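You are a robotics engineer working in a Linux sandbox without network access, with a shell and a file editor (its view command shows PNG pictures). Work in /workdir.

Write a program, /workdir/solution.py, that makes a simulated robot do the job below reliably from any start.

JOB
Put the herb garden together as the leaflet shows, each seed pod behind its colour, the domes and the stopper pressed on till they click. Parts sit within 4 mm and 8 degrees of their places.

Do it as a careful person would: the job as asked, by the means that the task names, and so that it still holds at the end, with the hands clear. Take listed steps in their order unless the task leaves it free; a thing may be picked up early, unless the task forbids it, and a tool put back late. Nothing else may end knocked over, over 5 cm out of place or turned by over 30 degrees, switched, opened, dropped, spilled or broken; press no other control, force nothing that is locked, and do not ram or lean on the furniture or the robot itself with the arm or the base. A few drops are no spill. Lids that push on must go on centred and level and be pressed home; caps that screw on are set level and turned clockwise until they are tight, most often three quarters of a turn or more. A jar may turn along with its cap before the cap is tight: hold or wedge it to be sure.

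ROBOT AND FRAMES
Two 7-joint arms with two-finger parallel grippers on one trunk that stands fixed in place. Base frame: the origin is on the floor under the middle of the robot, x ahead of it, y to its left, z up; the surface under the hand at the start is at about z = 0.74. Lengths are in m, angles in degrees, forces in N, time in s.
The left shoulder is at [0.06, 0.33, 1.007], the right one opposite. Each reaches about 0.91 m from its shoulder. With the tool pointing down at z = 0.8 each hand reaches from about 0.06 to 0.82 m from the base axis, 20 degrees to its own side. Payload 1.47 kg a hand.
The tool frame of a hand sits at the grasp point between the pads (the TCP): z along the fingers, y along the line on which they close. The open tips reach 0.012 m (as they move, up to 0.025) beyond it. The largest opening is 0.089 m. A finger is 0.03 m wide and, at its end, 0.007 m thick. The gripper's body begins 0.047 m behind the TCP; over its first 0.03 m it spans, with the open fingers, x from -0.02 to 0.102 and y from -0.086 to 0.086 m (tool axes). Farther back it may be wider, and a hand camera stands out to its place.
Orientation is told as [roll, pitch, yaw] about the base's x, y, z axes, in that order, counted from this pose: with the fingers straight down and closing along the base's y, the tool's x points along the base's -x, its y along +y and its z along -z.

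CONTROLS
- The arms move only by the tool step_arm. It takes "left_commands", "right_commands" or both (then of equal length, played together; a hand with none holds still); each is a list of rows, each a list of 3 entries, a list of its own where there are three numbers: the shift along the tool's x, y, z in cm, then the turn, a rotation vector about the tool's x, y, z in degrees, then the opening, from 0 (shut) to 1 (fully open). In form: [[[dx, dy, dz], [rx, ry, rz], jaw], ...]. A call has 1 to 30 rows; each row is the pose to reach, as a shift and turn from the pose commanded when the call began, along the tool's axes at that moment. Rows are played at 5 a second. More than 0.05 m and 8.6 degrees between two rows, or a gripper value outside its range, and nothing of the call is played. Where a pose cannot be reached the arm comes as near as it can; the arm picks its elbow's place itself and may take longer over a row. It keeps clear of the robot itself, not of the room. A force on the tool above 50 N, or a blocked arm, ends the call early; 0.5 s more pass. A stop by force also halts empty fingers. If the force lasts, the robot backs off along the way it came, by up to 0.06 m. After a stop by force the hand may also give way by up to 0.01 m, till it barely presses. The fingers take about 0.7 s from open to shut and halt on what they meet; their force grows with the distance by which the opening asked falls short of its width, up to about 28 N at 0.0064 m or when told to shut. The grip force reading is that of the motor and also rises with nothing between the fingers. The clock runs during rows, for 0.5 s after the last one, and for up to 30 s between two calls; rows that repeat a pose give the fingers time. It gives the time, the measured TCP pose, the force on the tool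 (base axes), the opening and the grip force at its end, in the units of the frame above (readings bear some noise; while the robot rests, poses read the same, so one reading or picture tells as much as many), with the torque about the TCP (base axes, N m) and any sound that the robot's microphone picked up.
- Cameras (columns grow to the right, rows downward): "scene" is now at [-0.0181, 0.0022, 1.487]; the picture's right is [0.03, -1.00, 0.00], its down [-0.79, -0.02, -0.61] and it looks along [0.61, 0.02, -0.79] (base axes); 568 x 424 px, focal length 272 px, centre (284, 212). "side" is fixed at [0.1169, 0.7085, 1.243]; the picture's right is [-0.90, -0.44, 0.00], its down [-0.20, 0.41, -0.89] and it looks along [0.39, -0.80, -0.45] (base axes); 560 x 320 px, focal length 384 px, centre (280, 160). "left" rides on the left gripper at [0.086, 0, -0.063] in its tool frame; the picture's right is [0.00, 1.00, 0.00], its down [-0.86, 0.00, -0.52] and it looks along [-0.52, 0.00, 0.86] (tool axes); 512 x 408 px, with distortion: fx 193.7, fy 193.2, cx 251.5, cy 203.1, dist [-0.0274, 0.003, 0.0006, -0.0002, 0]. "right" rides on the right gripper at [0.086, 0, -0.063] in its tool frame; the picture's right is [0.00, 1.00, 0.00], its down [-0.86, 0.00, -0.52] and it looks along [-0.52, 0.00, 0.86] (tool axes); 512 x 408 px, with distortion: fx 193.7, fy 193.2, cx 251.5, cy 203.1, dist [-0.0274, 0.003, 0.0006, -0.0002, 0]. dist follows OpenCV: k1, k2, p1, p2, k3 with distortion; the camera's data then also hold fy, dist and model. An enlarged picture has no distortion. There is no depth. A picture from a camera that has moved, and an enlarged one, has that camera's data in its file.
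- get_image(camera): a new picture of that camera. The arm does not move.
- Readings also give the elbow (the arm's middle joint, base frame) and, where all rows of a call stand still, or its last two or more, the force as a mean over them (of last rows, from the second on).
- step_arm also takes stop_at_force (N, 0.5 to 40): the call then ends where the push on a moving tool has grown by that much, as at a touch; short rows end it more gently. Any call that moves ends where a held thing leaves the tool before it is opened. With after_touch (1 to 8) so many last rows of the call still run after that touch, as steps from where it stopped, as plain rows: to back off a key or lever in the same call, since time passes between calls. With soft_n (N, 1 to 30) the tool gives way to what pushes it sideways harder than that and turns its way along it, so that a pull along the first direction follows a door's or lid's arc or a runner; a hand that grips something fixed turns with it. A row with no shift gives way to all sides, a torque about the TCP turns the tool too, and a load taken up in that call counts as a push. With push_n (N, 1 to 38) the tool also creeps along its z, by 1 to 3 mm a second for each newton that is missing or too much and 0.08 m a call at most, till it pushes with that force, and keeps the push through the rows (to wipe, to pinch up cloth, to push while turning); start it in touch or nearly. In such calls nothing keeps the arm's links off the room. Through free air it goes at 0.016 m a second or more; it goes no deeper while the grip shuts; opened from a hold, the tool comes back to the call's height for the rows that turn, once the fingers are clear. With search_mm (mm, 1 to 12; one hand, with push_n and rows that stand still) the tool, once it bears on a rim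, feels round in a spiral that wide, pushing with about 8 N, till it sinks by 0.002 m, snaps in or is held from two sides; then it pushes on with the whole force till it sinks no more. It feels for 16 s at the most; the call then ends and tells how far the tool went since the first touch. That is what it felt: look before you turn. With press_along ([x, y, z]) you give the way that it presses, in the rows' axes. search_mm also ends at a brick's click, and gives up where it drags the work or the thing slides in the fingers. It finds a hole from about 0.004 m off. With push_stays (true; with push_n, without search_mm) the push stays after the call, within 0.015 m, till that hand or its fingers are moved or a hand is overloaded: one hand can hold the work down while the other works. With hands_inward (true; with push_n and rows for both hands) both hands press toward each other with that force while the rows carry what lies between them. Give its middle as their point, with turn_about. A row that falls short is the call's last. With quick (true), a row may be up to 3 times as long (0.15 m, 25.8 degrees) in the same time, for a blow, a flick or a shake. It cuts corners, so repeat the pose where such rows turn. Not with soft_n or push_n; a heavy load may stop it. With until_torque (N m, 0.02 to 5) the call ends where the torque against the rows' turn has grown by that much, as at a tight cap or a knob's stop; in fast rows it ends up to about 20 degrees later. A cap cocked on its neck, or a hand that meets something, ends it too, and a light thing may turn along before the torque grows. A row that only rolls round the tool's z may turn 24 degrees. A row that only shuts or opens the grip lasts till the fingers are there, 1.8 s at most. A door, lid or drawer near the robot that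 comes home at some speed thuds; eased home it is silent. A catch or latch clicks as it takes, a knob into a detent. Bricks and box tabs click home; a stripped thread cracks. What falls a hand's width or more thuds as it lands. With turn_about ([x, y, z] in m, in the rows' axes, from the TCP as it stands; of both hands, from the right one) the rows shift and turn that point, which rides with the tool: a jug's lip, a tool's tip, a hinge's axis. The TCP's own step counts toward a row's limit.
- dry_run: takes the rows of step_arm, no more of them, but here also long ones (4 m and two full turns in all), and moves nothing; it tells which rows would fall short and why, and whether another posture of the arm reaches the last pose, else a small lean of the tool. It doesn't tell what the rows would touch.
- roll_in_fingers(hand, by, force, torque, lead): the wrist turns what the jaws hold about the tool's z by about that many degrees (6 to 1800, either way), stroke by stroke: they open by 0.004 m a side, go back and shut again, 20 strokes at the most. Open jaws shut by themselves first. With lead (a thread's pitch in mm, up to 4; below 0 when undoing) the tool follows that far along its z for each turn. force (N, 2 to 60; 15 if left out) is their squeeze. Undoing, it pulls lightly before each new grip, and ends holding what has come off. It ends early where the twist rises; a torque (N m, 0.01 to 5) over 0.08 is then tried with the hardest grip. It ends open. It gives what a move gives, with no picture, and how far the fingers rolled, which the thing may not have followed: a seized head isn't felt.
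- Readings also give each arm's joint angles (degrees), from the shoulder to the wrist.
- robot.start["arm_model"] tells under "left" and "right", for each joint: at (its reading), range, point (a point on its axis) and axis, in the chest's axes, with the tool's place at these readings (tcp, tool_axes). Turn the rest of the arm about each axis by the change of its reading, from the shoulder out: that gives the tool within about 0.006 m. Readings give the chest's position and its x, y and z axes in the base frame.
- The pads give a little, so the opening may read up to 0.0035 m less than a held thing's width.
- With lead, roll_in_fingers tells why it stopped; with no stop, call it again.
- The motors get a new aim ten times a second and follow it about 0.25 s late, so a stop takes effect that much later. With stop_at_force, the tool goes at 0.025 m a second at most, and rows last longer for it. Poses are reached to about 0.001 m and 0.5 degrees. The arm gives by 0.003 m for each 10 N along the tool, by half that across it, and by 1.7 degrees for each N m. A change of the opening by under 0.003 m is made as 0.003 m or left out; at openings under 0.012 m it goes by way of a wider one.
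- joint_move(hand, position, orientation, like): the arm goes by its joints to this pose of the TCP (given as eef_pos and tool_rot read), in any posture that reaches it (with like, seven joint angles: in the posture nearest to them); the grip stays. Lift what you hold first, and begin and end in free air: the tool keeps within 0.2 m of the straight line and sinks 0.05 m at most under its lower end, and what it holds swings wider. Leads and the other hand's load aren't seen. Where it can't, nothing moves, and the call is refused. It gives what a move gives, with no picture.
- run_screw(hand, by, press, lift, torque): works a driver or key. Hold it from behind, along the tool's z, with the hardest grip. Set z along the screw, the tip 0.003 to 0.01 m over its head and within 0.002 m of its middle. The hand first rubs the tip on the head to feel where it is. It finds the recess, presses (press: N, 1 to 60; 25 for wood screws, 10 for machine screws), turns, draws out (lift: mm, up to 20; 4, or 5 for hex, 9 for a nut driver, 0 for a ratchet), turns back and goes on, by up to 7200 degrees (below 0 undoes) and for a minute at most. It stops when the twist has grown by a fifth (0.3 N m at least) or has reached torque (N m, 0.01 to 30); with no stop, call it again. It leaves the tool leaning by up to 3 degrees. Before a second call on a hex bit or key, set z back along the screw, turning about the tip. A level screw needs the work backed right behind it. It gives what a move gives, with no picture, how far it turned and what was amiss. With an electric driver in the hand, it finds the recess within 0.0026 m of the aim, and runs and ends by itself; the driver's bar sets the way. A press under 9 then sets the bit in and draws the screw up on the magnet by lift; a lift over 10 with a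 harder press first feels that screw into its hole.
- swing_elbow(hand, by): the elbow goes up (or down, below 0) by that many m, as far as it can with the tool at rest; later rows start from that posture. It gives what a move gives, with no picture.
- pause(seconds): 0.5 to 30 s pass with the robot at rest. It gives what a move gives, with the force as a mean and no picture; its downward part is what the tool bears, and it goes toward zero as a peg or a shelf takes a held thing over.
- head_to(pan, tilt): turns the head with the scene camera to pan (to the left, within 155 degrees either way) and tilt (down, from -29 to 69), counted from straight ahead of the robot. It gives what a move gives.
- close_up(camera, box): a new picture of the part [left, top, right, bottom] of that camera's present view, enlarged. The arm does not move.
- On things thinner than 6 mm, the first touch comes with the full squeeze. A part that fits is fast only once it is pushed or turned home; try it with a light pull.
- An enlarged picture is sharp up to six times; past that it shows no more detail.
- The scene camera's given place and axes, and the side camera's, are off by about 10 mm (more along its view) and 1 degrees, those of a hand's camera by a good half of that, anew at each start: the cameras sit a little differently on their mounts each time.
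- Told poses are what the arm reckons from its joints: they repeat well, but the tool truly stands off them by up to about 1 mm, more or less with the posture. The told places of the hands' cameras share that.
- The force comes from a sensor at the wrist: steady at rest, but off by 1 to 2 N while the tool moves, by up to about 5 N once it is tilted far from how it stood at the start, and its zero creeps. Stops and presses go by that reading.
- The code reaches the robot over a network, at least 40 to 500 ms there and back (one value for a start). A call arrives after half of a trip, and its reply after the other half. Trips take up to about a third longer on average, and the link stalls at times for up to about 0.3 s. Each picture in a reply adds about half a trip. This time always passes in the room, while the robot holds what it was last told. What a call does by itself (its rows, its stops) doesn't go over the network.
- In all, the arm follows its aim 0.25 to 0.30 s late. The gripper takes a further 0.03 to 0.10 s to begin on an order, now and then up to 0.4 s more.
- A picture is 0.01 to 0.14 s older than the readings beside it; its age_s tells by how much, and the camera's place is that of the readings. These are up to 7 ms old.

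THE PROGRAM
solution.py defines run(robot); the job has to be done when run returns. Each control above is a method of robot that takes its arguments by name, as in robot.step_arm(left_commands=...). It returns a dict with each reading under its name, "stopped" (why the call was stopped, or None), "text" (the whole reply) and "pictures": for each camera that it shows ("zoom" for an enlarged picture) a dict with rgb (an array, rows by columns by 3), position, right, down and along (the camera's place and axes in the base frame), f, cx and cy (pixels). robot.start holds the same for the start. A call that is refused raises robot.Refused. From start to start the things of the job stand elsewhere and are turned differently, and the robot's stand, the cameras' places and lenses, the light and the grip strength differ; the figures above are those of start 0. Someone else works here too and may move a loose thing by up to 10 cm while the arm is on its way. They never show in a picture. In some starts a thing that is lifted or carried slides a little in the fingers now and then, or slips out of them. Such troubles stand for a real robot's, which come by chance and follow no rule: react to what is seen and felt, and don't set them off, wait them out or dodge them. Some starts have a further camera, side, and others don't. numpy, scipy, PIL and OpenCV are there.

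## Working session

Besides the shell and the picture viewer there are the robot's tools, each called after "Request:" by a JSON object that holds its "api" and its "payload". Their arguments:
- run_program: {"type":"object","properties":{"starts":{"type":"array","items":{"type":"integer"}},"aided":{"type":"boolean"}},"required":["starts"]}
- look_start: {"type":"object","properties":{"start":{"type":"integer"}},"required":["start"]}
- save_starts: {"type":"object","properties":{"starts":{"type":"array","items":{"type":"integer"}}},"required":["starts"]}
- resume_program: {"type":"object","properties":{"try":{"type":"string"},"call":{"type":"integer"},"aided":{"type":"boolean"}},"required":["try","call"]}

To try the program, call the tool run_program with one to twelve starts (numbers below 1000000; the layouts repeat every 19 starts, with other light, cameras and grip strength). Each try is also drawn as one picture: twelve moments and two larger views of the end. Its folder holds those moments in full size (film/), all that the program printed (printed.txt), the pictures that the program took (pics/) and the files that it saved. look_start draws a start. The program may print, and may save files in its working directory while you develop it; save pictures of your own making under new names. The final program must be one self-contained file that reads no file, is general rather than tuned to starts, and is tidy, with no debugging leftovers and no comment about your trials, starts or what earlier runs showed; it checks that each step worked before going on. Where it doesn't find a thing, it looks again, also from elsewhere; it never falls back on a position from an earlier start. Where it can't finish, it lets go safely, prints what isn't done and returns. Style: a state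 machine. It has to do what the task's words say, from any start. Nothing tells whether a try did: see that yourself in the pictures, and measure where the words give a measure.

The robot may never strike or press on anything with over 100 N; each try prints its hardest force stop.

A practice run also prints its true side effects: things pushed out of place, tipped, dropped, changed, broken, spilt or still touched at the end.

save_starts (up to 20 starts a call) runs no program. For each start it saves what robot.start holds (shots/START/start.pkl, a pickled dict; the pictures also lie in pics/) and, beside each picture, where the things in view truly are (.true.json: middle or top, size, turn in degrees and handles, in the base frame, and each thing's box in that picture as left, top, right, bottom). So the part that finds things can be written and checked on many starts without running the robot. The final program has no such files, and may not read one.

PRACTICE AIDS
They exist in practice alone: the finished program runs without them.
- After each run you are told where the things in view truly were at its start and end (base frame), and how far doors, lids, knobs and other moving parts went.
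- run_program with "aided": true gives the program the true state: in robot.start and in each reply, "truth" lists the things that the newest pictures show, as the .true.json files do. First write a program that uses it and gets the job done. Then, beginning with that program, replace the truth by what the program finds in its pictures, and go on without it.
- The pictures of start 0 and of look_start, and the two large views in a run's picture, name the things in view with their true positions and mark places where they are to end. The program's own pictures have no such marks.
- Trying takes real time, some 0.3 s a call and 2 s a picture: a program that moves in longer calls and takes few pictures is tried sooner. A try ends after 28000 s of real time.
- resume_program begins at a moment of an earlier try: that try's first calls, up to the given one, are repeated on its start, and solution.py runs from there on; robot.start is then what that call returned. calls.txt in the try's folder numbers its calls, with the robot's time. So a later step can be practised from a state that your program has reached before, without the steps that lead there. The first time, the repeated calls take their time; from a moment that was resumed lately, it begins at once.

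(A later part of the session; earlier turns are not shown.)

```bash
cd /workdir/dev; ls; wc -l p*.py kin.py; cat mk.sh
```

```text
M.pkl
arm0.py
base0.py
c1.py
core.py
data.py
dbg.py
dbg1.py
drops.py
e1.py
e10.py
e11.py
e12.py
e13.py
e14.py
e15.py
e16.py
e17.py
e18.py
e19.py
e2.py
e20.py
e21.py
e22.py
e23.py
e3.py
e4.py
e5.py
e6.py
e7.py
e8.py
e9.py
ed.py
g1.py
kin.py
lib0.py
lib1.py
m1.py
m2.py
m3.py
m4.py
m5.py
m6.py
m7.py
m8.py
meas.py
mk.sh
mont.py
p1_geom.py
p2_shape.py
p2b_parts.py
p2c_kinds.py
p3_vision.py
p3b_find.py
p4_hand.py
p5_plan.py
p5b_scene.py
p6_machine.py
r1.py
r2.py
r3.py
r4.py
r5.py
r6.py
r7.py
resume.py
rp.py
t.py
t1.py
t_cal.py
t_det.py
t_det2.py
t_find.py
t_garden.py
t_lab.py
t_lab2.py
t_mask.py
t_plan.py
t_r32.py
t_reach.py
t_reach14.py
t_reach14b.py
t_route.py
t_stray.py
t_stray_view.py
t_terr.py
tracer.py
truth0.pkl
vw0.py
x1.py
x2.py
x_flange.py
x_gather.py
x_inject.py
   96 p1_geom.py
  102 p2_shape.py
   64 p2b_parts.py
  167 p2c_kinds.py
  194 p3_vision.py
  222 p3b_find.py
  114 p4_hand.py
  121 p5_plan.py
   89 p5b_scene.py
  474 p6_machine.py
   62 kin.py
 1705 total
#!/bin/bash
cd /workdir/dev
cat p1_geom.py kin.py p2_shape.py p2b_parts.py p2c_kinds.py p3_vision.py p3b_find.py p4_hand.py p5_plan.py p5b_scene.py p6_machine.py > core.py
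cat core.py dbg.py > lib1.py
cat core.py tracer.py "$@" > ../solution.py
```

```bash
cd /workdir/dev; cat p6_machine.py
```

```text
# ----------------------------------------------------------------------------------------------
# The job
# ----------------------------------------------------------------------------------------------


class State(enum.Enum):
    CALIBRATE = enum.auto()
    SURVEY = enum.auto()
    SEARCH = enum.auto()
    CHOOSE = enum.auto()
    APPROACH = enum.auto()
    GRASP = enum.auto()
    CARRY = enum.auto()
    FEEL = enum.auto()
    ALIGN = enum.auto()
    INSERT = enum.auto()
    RELEASE = enum.auto()
    CHECK = enum.auto()
    PRESS = enum.auto()
    PUT_ASIDE = enum.auto()
    RECOVER = enum.auto()
    FINISH = enum.auto()
    DONE = enum.auto()


class Gardener:
    """The state machine.  Each state is the method of its name, and returns the state to follow."""

    HOVER = 0.07
    PEEK = 0.035
    PATIENCE = 16
    STATIONS = [(0.41, 0.4), (0.41, 0.12), (0.55, 0.1), (0.55, 0.45), (0.33, 0.55), (0.33, 0.0)]
    NUDGES = [(0, 0), (0, 0), (0.7, 0), (-0.7, 0), (0, 0.7), (0, -0.7), (1.4, 0), (-1.4, 0)]

    def __init__(self, robot):
        self.robot = robot
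        self.hands = [Hand(robot, "left"), Hand(robot, "right")]
        self.scene = Scene()
        self.hand = self.hands[0]
        self.seat = self.thing = self.grip = None
        self.held = None        # the part's pose in the tool's frame
        self.aim = None         # the tool's pose with the part in its place
        self.fitting = None     # the part's place in the frame of the part that it goes into
        self.site = None        # the pose of that other part, as last measured
        self.detour = None      # where to put the part aside, if it can't go straight to its place
        self.failed = None      # the state of the last setback
        self.setbacks = 0       # in this step of the leaflet
        self.misses = 0         # with this hold of the part
        self.short = 0.0        # how far above its place the part was let go
        self.presses = 0        # since the part was let go
        self.picks = []         # the tool poses tried in this step
        self.home = False       # whether the part has clicked or been felt to be home
        self.doubts = []

    def run(self):
        state = State.CALIBRATE
        while state is not State.DONE:
            if self.setbacks >= self.PATIENCE:
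                state = State.FINISH
            try:
                state = getattr(self, state.name.lower())()
            except (Setback, self.robot.Refused) as problem:
                print(f"{self.seat.name if self.seat else 'start'}: {problem}")
                self.failed, self.setbacks = state, self.setbacks + 1
                state = State.DONE if state is State.FINISH else State.RECOVER

    # Getting about and looking

    def travel(self, target, jaw=None):
        """Takes the working hand, with what it holds, over everything to a pose."""
        hand = self.hand
        if hand.held_width:
            start, stops = route(hand, target, self.scene.terrain(self.thing), apply(self.held, self.thing.kind.box))
        else:
            start, stops = route(hand, target, self.scene.terrain(), np.zeros((0, 3)))
        if start[2, 3] - hand.height > 3 * MM:
            hand.move(start, rest=0)
        for stop in stops:
            hand.swing(*stop)
        hand.move(target, jaw, rest=2)

    def park(self):
        place = pose((0.35, 0.45 * self.hand.sign, TABLE + 0.36), tool_axes(0))
        if length(place[:3, 3] - self.hand.pose[:3, 3]) > 0.02:
            self.travel(place)

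    def use(self, hand):
        """Parks the other hand and works on with this one."""
        self.hand = next(other for other in self.hands if other is not hand)
        self.park()
        self.hand = hand

    def overview(self, hand):
        """Pictures of a hand's half of the table from high above; from more places after setbacks."""
        self.use(hand)
        views = []
        for ahead, aside in self.STATIONS[:2 + 2 * (self.setbacks // 2)]:
            self.travel(pose((ahead, aside * hand.sign, TABLE + 0.36), tool_axes(0, 32)), FULL_OPENING)
            views.append(hand.picture([96, 0, 416, 256]))
        return views

    def look_around(self, point, radius, sides):
        """Pictures of a point from several sides, each given by the tool's heading and lean."""
        hand, terrain, views = self.hand, self.scene.terrain(), []
        for heading, lean in sides:
            axes = tool_axes(bearing(point - hand.arm.shoulder) + heading + 7 * self.setbacks, lean)
            station = pose(point - 0.19 * axes[:, 2], axes)
            if np.isfinite(tool_costs(hand, station[None], FULL_OPENING, terrain, 0, -0.2)[0][0]):
                self.travel(station)
                views.append(hand.look(point, radius))
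        return views

    def locate(self, slack):
        """Measures the loose part, expected within about `slack` mm of where it was, and tells how far off it is."""
        thing, kind, rest = self.thing, self.thing.kind, self.thing.rest
        view = self.hand.look(thing.middle, max(0.06, thing.shape.radius))
        yaw = kind.rests[rest].turns * slack / 2
        level, askew = (slack, slack, kind.ranged, 0, 0, yaw), (slack, slack, 3, 3, 3, yaw)
        fit = likeliest(*[Fit([view], thing.shape, guess, spread, pose(thing.middle), self.scene.things(thing))
                          for guess, spread in ((thing.pose, level), (thing.pose, askew), (thing.twin, level))])
        if fit.quality < 0.3:
            self.scene.lose([thing])
            raise Setback("the part is not where it was")
        before, thing.pose = thing.pose, fit.pose
        if fit.guess is not before:
            raise Setback("the part rests another way than it seemed")
        return length(fit.change[:2]) * MM

    def measure_hold(self, view):
        """Measures how the part sits in the fingers, in which it may have slid or turned."""
        hand, thing, ranged = self.hand, self.thing, self.thing.kind.ranged
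        fit = likeliest(*[Fit([view], thing.shape, hand.pose @ self.held, (3 * ranged, 0.7, 3, *turns), hand.pads)
                          for turns in ((0.2, 0.2 * ranged, 0.3), (0.4, 6 if ranged else 3, 0.4))], doubt=1.1)
        if fit.quality < 0.25:
            raise Setback("the part does not show in the fingers as it should")
        thing.pose, self.held = fit.pose, inverse(hand.pose) @ fit.pose

    def take_sight(self, views, close):
        """Measures the part and its place in one more picture and aims anew; tells how far off the part is."""
        hand, seat, thing = self.hand, self.seat, self.thing
        host = self.scene.built[seat.host]
        place = self.aim @ self.held
        mouth = place[:3, 3] + seat.depth * UP
        radius = 0.04 if close and seat.name != "deck" else np.clip(thing.shape.radius, 0.07, 0.13)
        views.append(hand.look((mouth + (hand.pose @ self.held)[:3, 3]) / 2, radius))
        self.measure_hold(views[-1])
        leans, turns = 0.7 * (seat.host == "post"), 0.8 * (not host.kind.round)
        site = Fit(views, host.shape, host.pose, (3, 3, 0.7 * thing.kind.ranged, leans, leans, turns), pose(mouth),
                   self.scene.things(host))
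        if site.quality < 0.25:
            raise Setback(f"the {seat.host} is not where it was")
        self.site = site.pose
        self.aim = site.pose @ self.fitting @ inverse(self.held)
        return length((self.aim @ self.held - thing.pose)[:2, 3])

    def let_go(self):
        hand = self.hand
        hand.held_width = 0.0
        hand.move(jaw=self.grip.opening)
        hand.move(raised(hand.pose, self.HOVER), step=0.025, rest=2)

    # Planning

    def place_costs(self, hand, opening, held, places, terrain, least_room=-0.15):
        """Tool poses that put a held part at each of some places, with their costs and joints."""
        tools = places @ inverse(held)
        short = 0 if self.seat.force else self.seat.free
        costs, joints = tool_costs(hand, pose(short * UP) @ tools, opening, terrain,
                                   self.seat.depth + self.PEEK - short, least_room)
        mouths = places[:, None, :3, 3] + (self.seat.depth + 2 * MM) * UP
        eyes = (tools @ hand.lens)[:, None, :3, 3] + self.seat.depth * UP
        sights = mouths + np.linspace(0.3, 0.8, 50)[:, None] * (eyes - mouths)
        return tools, costs + 0.6 * (terrain.headroom(sights) < 0), joints

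    def plans(self, thing, grips, places):
        """The ways to take a part to one of some places: their cost, the hand, the grip and the part's pose."""
        terrain, likes = self.scene.terrain(thing), thing.pose @ thing.kind.likes
        for hand, grip in itertools.product(self.hands, grips):
            tools = likes @ grip.tool
            costs, joints = tool_costs(hand, tools, grip.opening, terrain, self.HOVER)
            if np.isfinite(costs).any():
                _, later, later_joints = self.place_costs(hand, grip.opening, inverse(grip.tool), places, terrain)
                rolls = np.abs(joints[:, 6:] - later_joints[:, 6]) + 0.5 * np.abs(joints[:, 6:] - hand.joints[6])
                costs += (later + rolls / 1200).min(1, initial=np.inf) + grip.cost + 0.1 * (hand is not self.hand)
                for pick in self.picks:
                    alike = length(turn_vector(pick[:3, :3].T @ tools[:, :3, :3])) < 25
                    costs += 0.5 * alike * (length(tools[:, :3, 3] - pick[:3, 3]) < 0.025)
                if np.isfinite(costs).any():
                    yield costs.min(), thing, hand, grip, likes[costs.argmin()]

    def detours(self, thing, places):
        """Plans that turn a fallen part, or else move a part to where it is easier to take; and where they put it."""
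        kind, rest = thing.kind, thing.rest
        fallen = kind.round and rest > 0
        grips = kind.turners[rest - 1] if fallen else kind.grips
        for goal in (rest - 1, rest) if fallen else (rest,):
            spare = [place @ kind.likes for place in self.scene.spare_places(kind, kind.rests[goal], 40)
                     if fallen or any(plan[0] < 2 for plan in self.plans(Thing(kind, place), grips, places))]
            spare = np.reshape(spare, (-1, 4, 4))
            plans = list(self.plans(thing, grips, spare))
            if plans:
                return plans, spare
        return [], None

    def take_aim(self, places):
        """Picks the easiest way to put the held part at one of some places."""
        hand, terrain = self.hand, self.scene.terrain(self.thing)
        tools, costs, joints = self.place_costs(hand, self.grip.opening, self.held, places, terrain, -0.3)
        if not np.isfinite(costs).any():
            raise Setback("the place is out of reach with this hold")
        self.aim = tools[(costs + np.abs(joints[:, 6] - hand.joints[6]) / 1200).argmin()]

    # States

    def calibrate(self):
        """Finds how a camera sits on its hand, by looking at one large part from several sides."""
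        hand = next(hand for hand in self.hands if not hand.calibrated)
        hand.mount = np.eye(4)
        views = self.overview(hand)
        hand.wood = wood_tint(views)
        self.scene.fixtures = map_fixtures(views, [])
        marks = [thing for name in ("deck", "lamp") for thing in detect(views, KINDS[name], [], 1, least=0.25)]
        if not marks:
            raise Setback(f"the {hand.side} camera shows neither the deck nor the lamp")
        mark = min(marks, key=lambda thing: abs(thing.middle[1] - hand.arm.shoulder[1]))
        seen = showing(views, mark.middle, 40)
        seen += self.look_around(mark.middle, mark.shape.radius, ((-100, 0), (0, 25), (10, 0), (80, 0), (155, -15)))
        mark.pose[2, 3] = TRAY_FLOOR
        for spread in ((9, 9, 7, 0.7, 0.7, 1.5), (3, 3, 3, 0.3, 0.3, 0.5), (1, 1, 1, 0.2, 0.2, 0.3)):
            fits = [Fit([view], mark.shape, mark.pose, spread, pose(mark.middle)) for view in seen]
            hand.mount, mark.pose, gap = solve_mount(fits)
        if gap > 0.8 or sum(fit.quality > 0.3 for fit in fits) < max(4, len(fits) - self.setbacks):
            raise Setback(f"the {hand.side} camera's pictures do not agree")
        hand.calibrated, self.setbacks = True, 0
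        return State.SURVEY if all(hand.calibrated for hand in self.hands) else State.CALIBRATE

    def survey(self):
        """Looks over the whole table."""
        hands = sorted(self.hands, key=lambda hand: hand is not self.hand)
        self.scene.take_stock([view for hand in hands for view in self.overview(hand)])
        return State.SEARCH if self.scene.lost else State.CHOOSE

    def search(self):
        """Looks for lost parts, in any pose, round where each was last."""
        scene = self.scene
        for thing in scene.lost[::-1]:
            if scene.missing(thing.kind):
                point = np.append(thing.middle[:2], TABLE + 0.06)
                self.use(min(self.hands, key=lambda hand: length(point - hand.arm.shoulder)))
                views = self.look_around(point, 0.14, ((-110, -15), (-20, 0), (10, 30), (80, -15), (165, -20)))
                scene.loose += find_stray(views, thing.kind, point, scene.things()) if len(views) > 1 else []
        return State.CHOOSE

    def choose(self):
        """Takes the leaflet's next step, and picks the part, the hand and the grip for it."""
        if not self.scene.open_seats():
            return State.FINISH
        self.seat = self.scene.open_seats()[0]
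        kind, places = self.seat.kind, self.scene.seat_places(self.seat)
        things = [thing for thing in self.scene.loose if thing.kind is kind]
        things = [thing for thing in things if thing.stray] or things
        if not things:
            raise Setback("the part is not in sight")
        plans = [plan for thing in things for plan in self.plans(thing, kind.grips, places)]
        self.detour = None
        for thing in things:
            if not plans and self.setbacks:
                plans, self.detour = self.detours(thing, places)
        if not plans:
            self.scene.lose(things)
            raise Setback("no hand can take the part to its place")
        _, self.thing, hand, self.grip, self.thing.pose = min(plans, key=lambda plan: plan[0])
        self.picks.append(self.thing.pose @ self.grip.tool)
        self.use(hand)
        return State.APPROACH

    def approach(self):
        """Goes over the part and makes sure of where it is."""
        self.travel(raised(self.thing.pose @ self.grip.tool, self.HOVER), self.grip.opening)
        self.locate(3)
        return State.GRASP

    def grasp(self):
        """Comes down round the part, looks whether it is still there, takes it and lifts it."""
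        hand, thing = self.hand, self.thing
        target = thing.pose @ self.grip.tool
        hand.move(raised(target, min(self.HOVER, thing.top - TABLE + 6 * MM)), rest=0)
        if hand.lower(target[2, 3], 4) and hand.height > target[2, 3] + 2.5 * MM:
            raise Setback("the fingers met something on their way down")
        if self.locate(2) > 4 * MM:
            raise Setback("the part is not between the fingers")
        idle = hand.force
        hand.move(jaw=0, rest=2)
        if abs(hand.opening - self.grip.width) > 3 * MM:
            raise Setback("the fingers did not close on the part")
        self.held = inverse(hand.pose) @ thing.pose
        self.held[1, 3] = inverse(self.grip.tool)[1, 3]
        hand.held_width, self.misses = hand.opening, 0
        if not hand.lift(0.02, idle):
            hand.held_width = 0.0
            raise Setback("the part is stuck fast")
        return State.CARRY if self.detour is None else State.PUT_ASIDE

    def carry(self):
        """Brings the part to where the camera sees both it and its place."""
        seat = self.seat
        self.take_aim(self.scene.seat_places(seat))
        self.fitting = inverse(self.scene.built[seat.host].pose) @ self.aim @ self.held
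        peek = raised(self.aim, seat.depth + self.PEEK)
        if seat.name == "deck":
            peek = shifted(peek, -0.05 * self.scene.built["tank"].pose[:3, 1] - (0.03, 0, 0))
        self.hand.clicked = False
        self.travel(peek)
        return State.ALIGN if seat.kind.ranged else State.FEEL

    def feel(self):
        """Touches the rim of the place with the part's foot, which tells how far from the camera that is."""
        hand, depth = self.hand, self.seat.depth
        for _ in range(3):
            self.take_sight([], False)
            rim = shifted(self.aim, 8 * MM * self.aim[:3, 1] + depth * UP)
            hand.move(raised(rim, 0.02), step=0.02, rest=2)
            if not hand.lower(rim[2, 3] - 0.015):
                hand.move(raised(rim, self.PEEK), step=0.02)
                raise Setback("the part does not meet the rim of its place")
            place, seen, pads = self.aim @ self.held, hand.pose @ self.held, hand.pads[:3, 3]
            sight, error = (seen - hand.pose @ hand.lens @ hand.mount)[:3, 3], rim[2, 3] - hand.height
            foot = seen[:3, 3] + sight * error / sight[2]
            pitch = turn(np.degrees(np.cross(unit(seen[:3, 3] - pads), unit(foot - pads))))
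            self.held = inverse(hand.pose) @ pose(foot, pitch @ seen[:3, :3])
            self.aim = place @ inverse(self.held)
            hand.move(raised(hand.pose, 0.015), rest=0)
            hand.move(raised(self.aim, depth + 0.02), rest=3)
            if abs(error) < 4.5 * MM:
                return State.ALIGN
        raise Setback("the part's foot is not where it shows")

    def align(self):
        """Brings the part just over its place, measuring both in the same pictures."""
        hand, seat, views = self.hand, self.seat, []
        self.take_sight(views, False)
        hand.move(raised(self.aim, seat.depth + self.PEEK / 2), step=0.03, rest=0)
        for _ in range(3):
            hand.move(raised(self.aim, seat.depth + 5 * MM), step=0.02, rest=3)
            if self.take_sight(views, True) < 0.8 * MM:
                break
        if seat.name not in ("filter", "lamp"):
            self.scene.move_garden(self.site @ inverse(self.scene.built[seat.host].pose))
        return State.INSERT

    def insert(self):
        """Lowers the part into its place, giving way sideways where it catches, and pushes it home."""
        hand, seat = self.hand, self.seat
        ahead = unit(self.aim[:3, 0] * (1, 1, 0))
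        nudge_ahead, nudge_aside = self.NUDGES[self.misses]
        target = shifted(self.aim, MM * (nudge_ahead * ahead + nudge_aside * np.cross(UP, ahead)))
        hand.move(raised(target, seat.depth + 3 * MM), rest=2)
        idle, bottom, before = hand.force, target[2, 3], np.inf
        while bottom + seat.free < hand.height < before - MM:
            if not hand.lower(bottom - 7 * MM):
                raise Setback("the part meets nothing in its place")
            before = hand.height
            if hand.height > bottom + seat.free:
                hand.press(5, idle, soft_n=1.5)
        if hand.height > bottom + seat.slack:
            if hand.lift(bottom + seat.depth + 0.01 - hand.height, idle):
                raise Setback("the part does not go in")
        elif seat.force and not hand.clicked:
            hand.press(seat.force, idle)
        self.aim[:2, 3] = hand.pose[:2, 3]
        return State.RELEASE

    def release(self):
        self.thing.pose, self.short = self.aim @ self.held, max(0, self.hand.height - self.aim[2, 3])
        self.let_go()
        self.presses, self.home = 0, self.hand.clicked or not self.seat.force
        return State.CHECK

    def check(self):
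        """Makes sure that the part sits in its place; one that sits askew and has not clicked is taken again."""
        thing, seat, scene = self.thing, self.seat, self.scene
        view = self.hand.look(thing.middle, max(0.05, 1.25 * thing.shape.radius))
        turns, rise = 1.0 * (not thing.kind.round), min(10, 0.5 * self.short / MM)
        fit = likeliest(*[Fit([view], thing.shape, thing.pose, spread, pose(thing.pose[:3, 3]), scene.things(thing))
                          for spread in ((1.5, 1.5, 1 + rise, 1.5, 1.5, turns), (4, 4, 5 + rise, 7, 7, 3 * turns))])
        drift = (fit.pose - thing.pose)[:3, 3]
        askew = length(drift) > (8 if self.presses else 4) * MM or angle_between(fit.pose[:3, 2], UP) > seat.slant
        if fit.quality < 0.25 and not self.hand.clicked:
            scene.lose([thing])
            raise Setback("the part is not in its place")
        if askew and not self.hand.clicked:
            thing.pose, thing.stray = fit.pose, True
            raise Setback("the part sits askew")
        if seat.force and fit.quality > 0.25 and not askew:
            thing.pose = shifted(thing.pose, drift * (1, 1, 0))
            scene.move_garden(pose((thing.pose - scene.built["tank"].pose @ seat.pose)[:3, 3]))
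        if not self.home:
            if self.presses < 3:
                return State.PRESS
            self.doubts.append(seat.name)
        scene.loose.remove(thing)
        scene.built[seat.name], thing.pose = thing, scene.built["tank"].pose @ seat.pose
        self.setbacks, self.picks = 0, []
        return State.SURVEY if seat.name == "deck" else State.CHOOSE

    def press(self):
        """Presses on the part with the shut finger tips until it clicks, or is felt to be home."""
        hand, axes = self.hand, self.aim[:3, :3]
        top = np.append(self.thing.middle[:2], self.thing.top)
        corner = -0.015 * np.sign(axes[2, 0]) * (abs(axes[2, 0]) > 0.08)
        target = pose(top - axes @ (corner, 0, tip_reach(0)), axes)
        self.presses += 1
        hand.move(raised(target, 0.03), jaw=0)
        hand.move(raised(target, 0.012), rest=2)
        idle = hand.force
        if not hand.lower(target[2, 3] - 5 * MM):
            raise Setback("the finger tips do not meet the part")
        for force in (30, 38):
            if not self.home:
                hand.press(force, idle)
                self.home = hand.clicked if self.seat.clicks else hand.height < target[2, 3] + 1.5 * MM
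        hand.move(raised(hand.pose, 0.015), rest=0)
        hand.move(raised(self.aim, self.HOVER), jaw=self.grip.opening, rest=3)
        return State.CHECK

    def put_aside(self):
        """Puts the held part down on open ground: for a detour, or else where it was found."""
        hand, thing = self.hand, self.thing
        if self.detour is None or self.misses > 1:
            spare = [thing.origin, *self.scene.spare_places(thing.kind, thing.kind.rests[0], 10)]
            self.detour = np.concatenate([place @ thing.kind.likes for place in spare])
        self.take_aim(self.detour)
        self.travel(raised(self.aim, 0.025))
        hand.lower(self.aim[2, 3] - 8 * MM, 2)
        thing.origin = thing.pose = self.aim @ self.held
        thing.stray = False
        self.let_go()
        self.setbacks += 1
        return State.SURVEY

    def recover(self):
        """Gets the hand free after a setback, and decides where to take up the work."""
        hand = self.hand
        if hand.held_width:
            self.misses += 1
            tries = len(self.NUDGES) if self.failed is State.INSERT else 2
            return State.CARRY if self.detour is None and self.misses < tries else State.PUT_ASIDE
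        if self.failed in (State.FEEL, State.ALIGN, State.INSERT):
            return State.RELEASE
        if self.failed in (State.CARRY, State.PUT_ASIDE):
            self.thing.pose = hand.pose @ self.held
            self.scene.lose([self.thing])
        if self.failed in (State.APPROACH, State.CHECK) and self.thing in self.scene.loose and not hand.stopped:
            return State.CHOOSE
        if hand.height < TABLE + 0.3 and self.grip:
            self.let_go()
        return State.SURVEY if all(hand.calibrated for hand in self.hands) else State.CALIBRATE

    def finish(self):
        """Tells how far the job got, puts down what is held and takes the hands away."""
        undone = [seat.name for seat in self.scene.open_seats()] + [f"{name} not pressed home" for name in self.doubts]
        print("Not done: " + ", ".join(undone) if undone else "The herb garden is put together.")
        if self.hand.held_width:
            with contextlib.suppress(Setback, self.robot.Refused):
                self.put_aside()
        if self.hand.held_width:
            self.hand.lower(TABLE)
            self.let_go()
        self.park()
        return State.DONE


def run(robot):
    Gardener(robot).run()
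```

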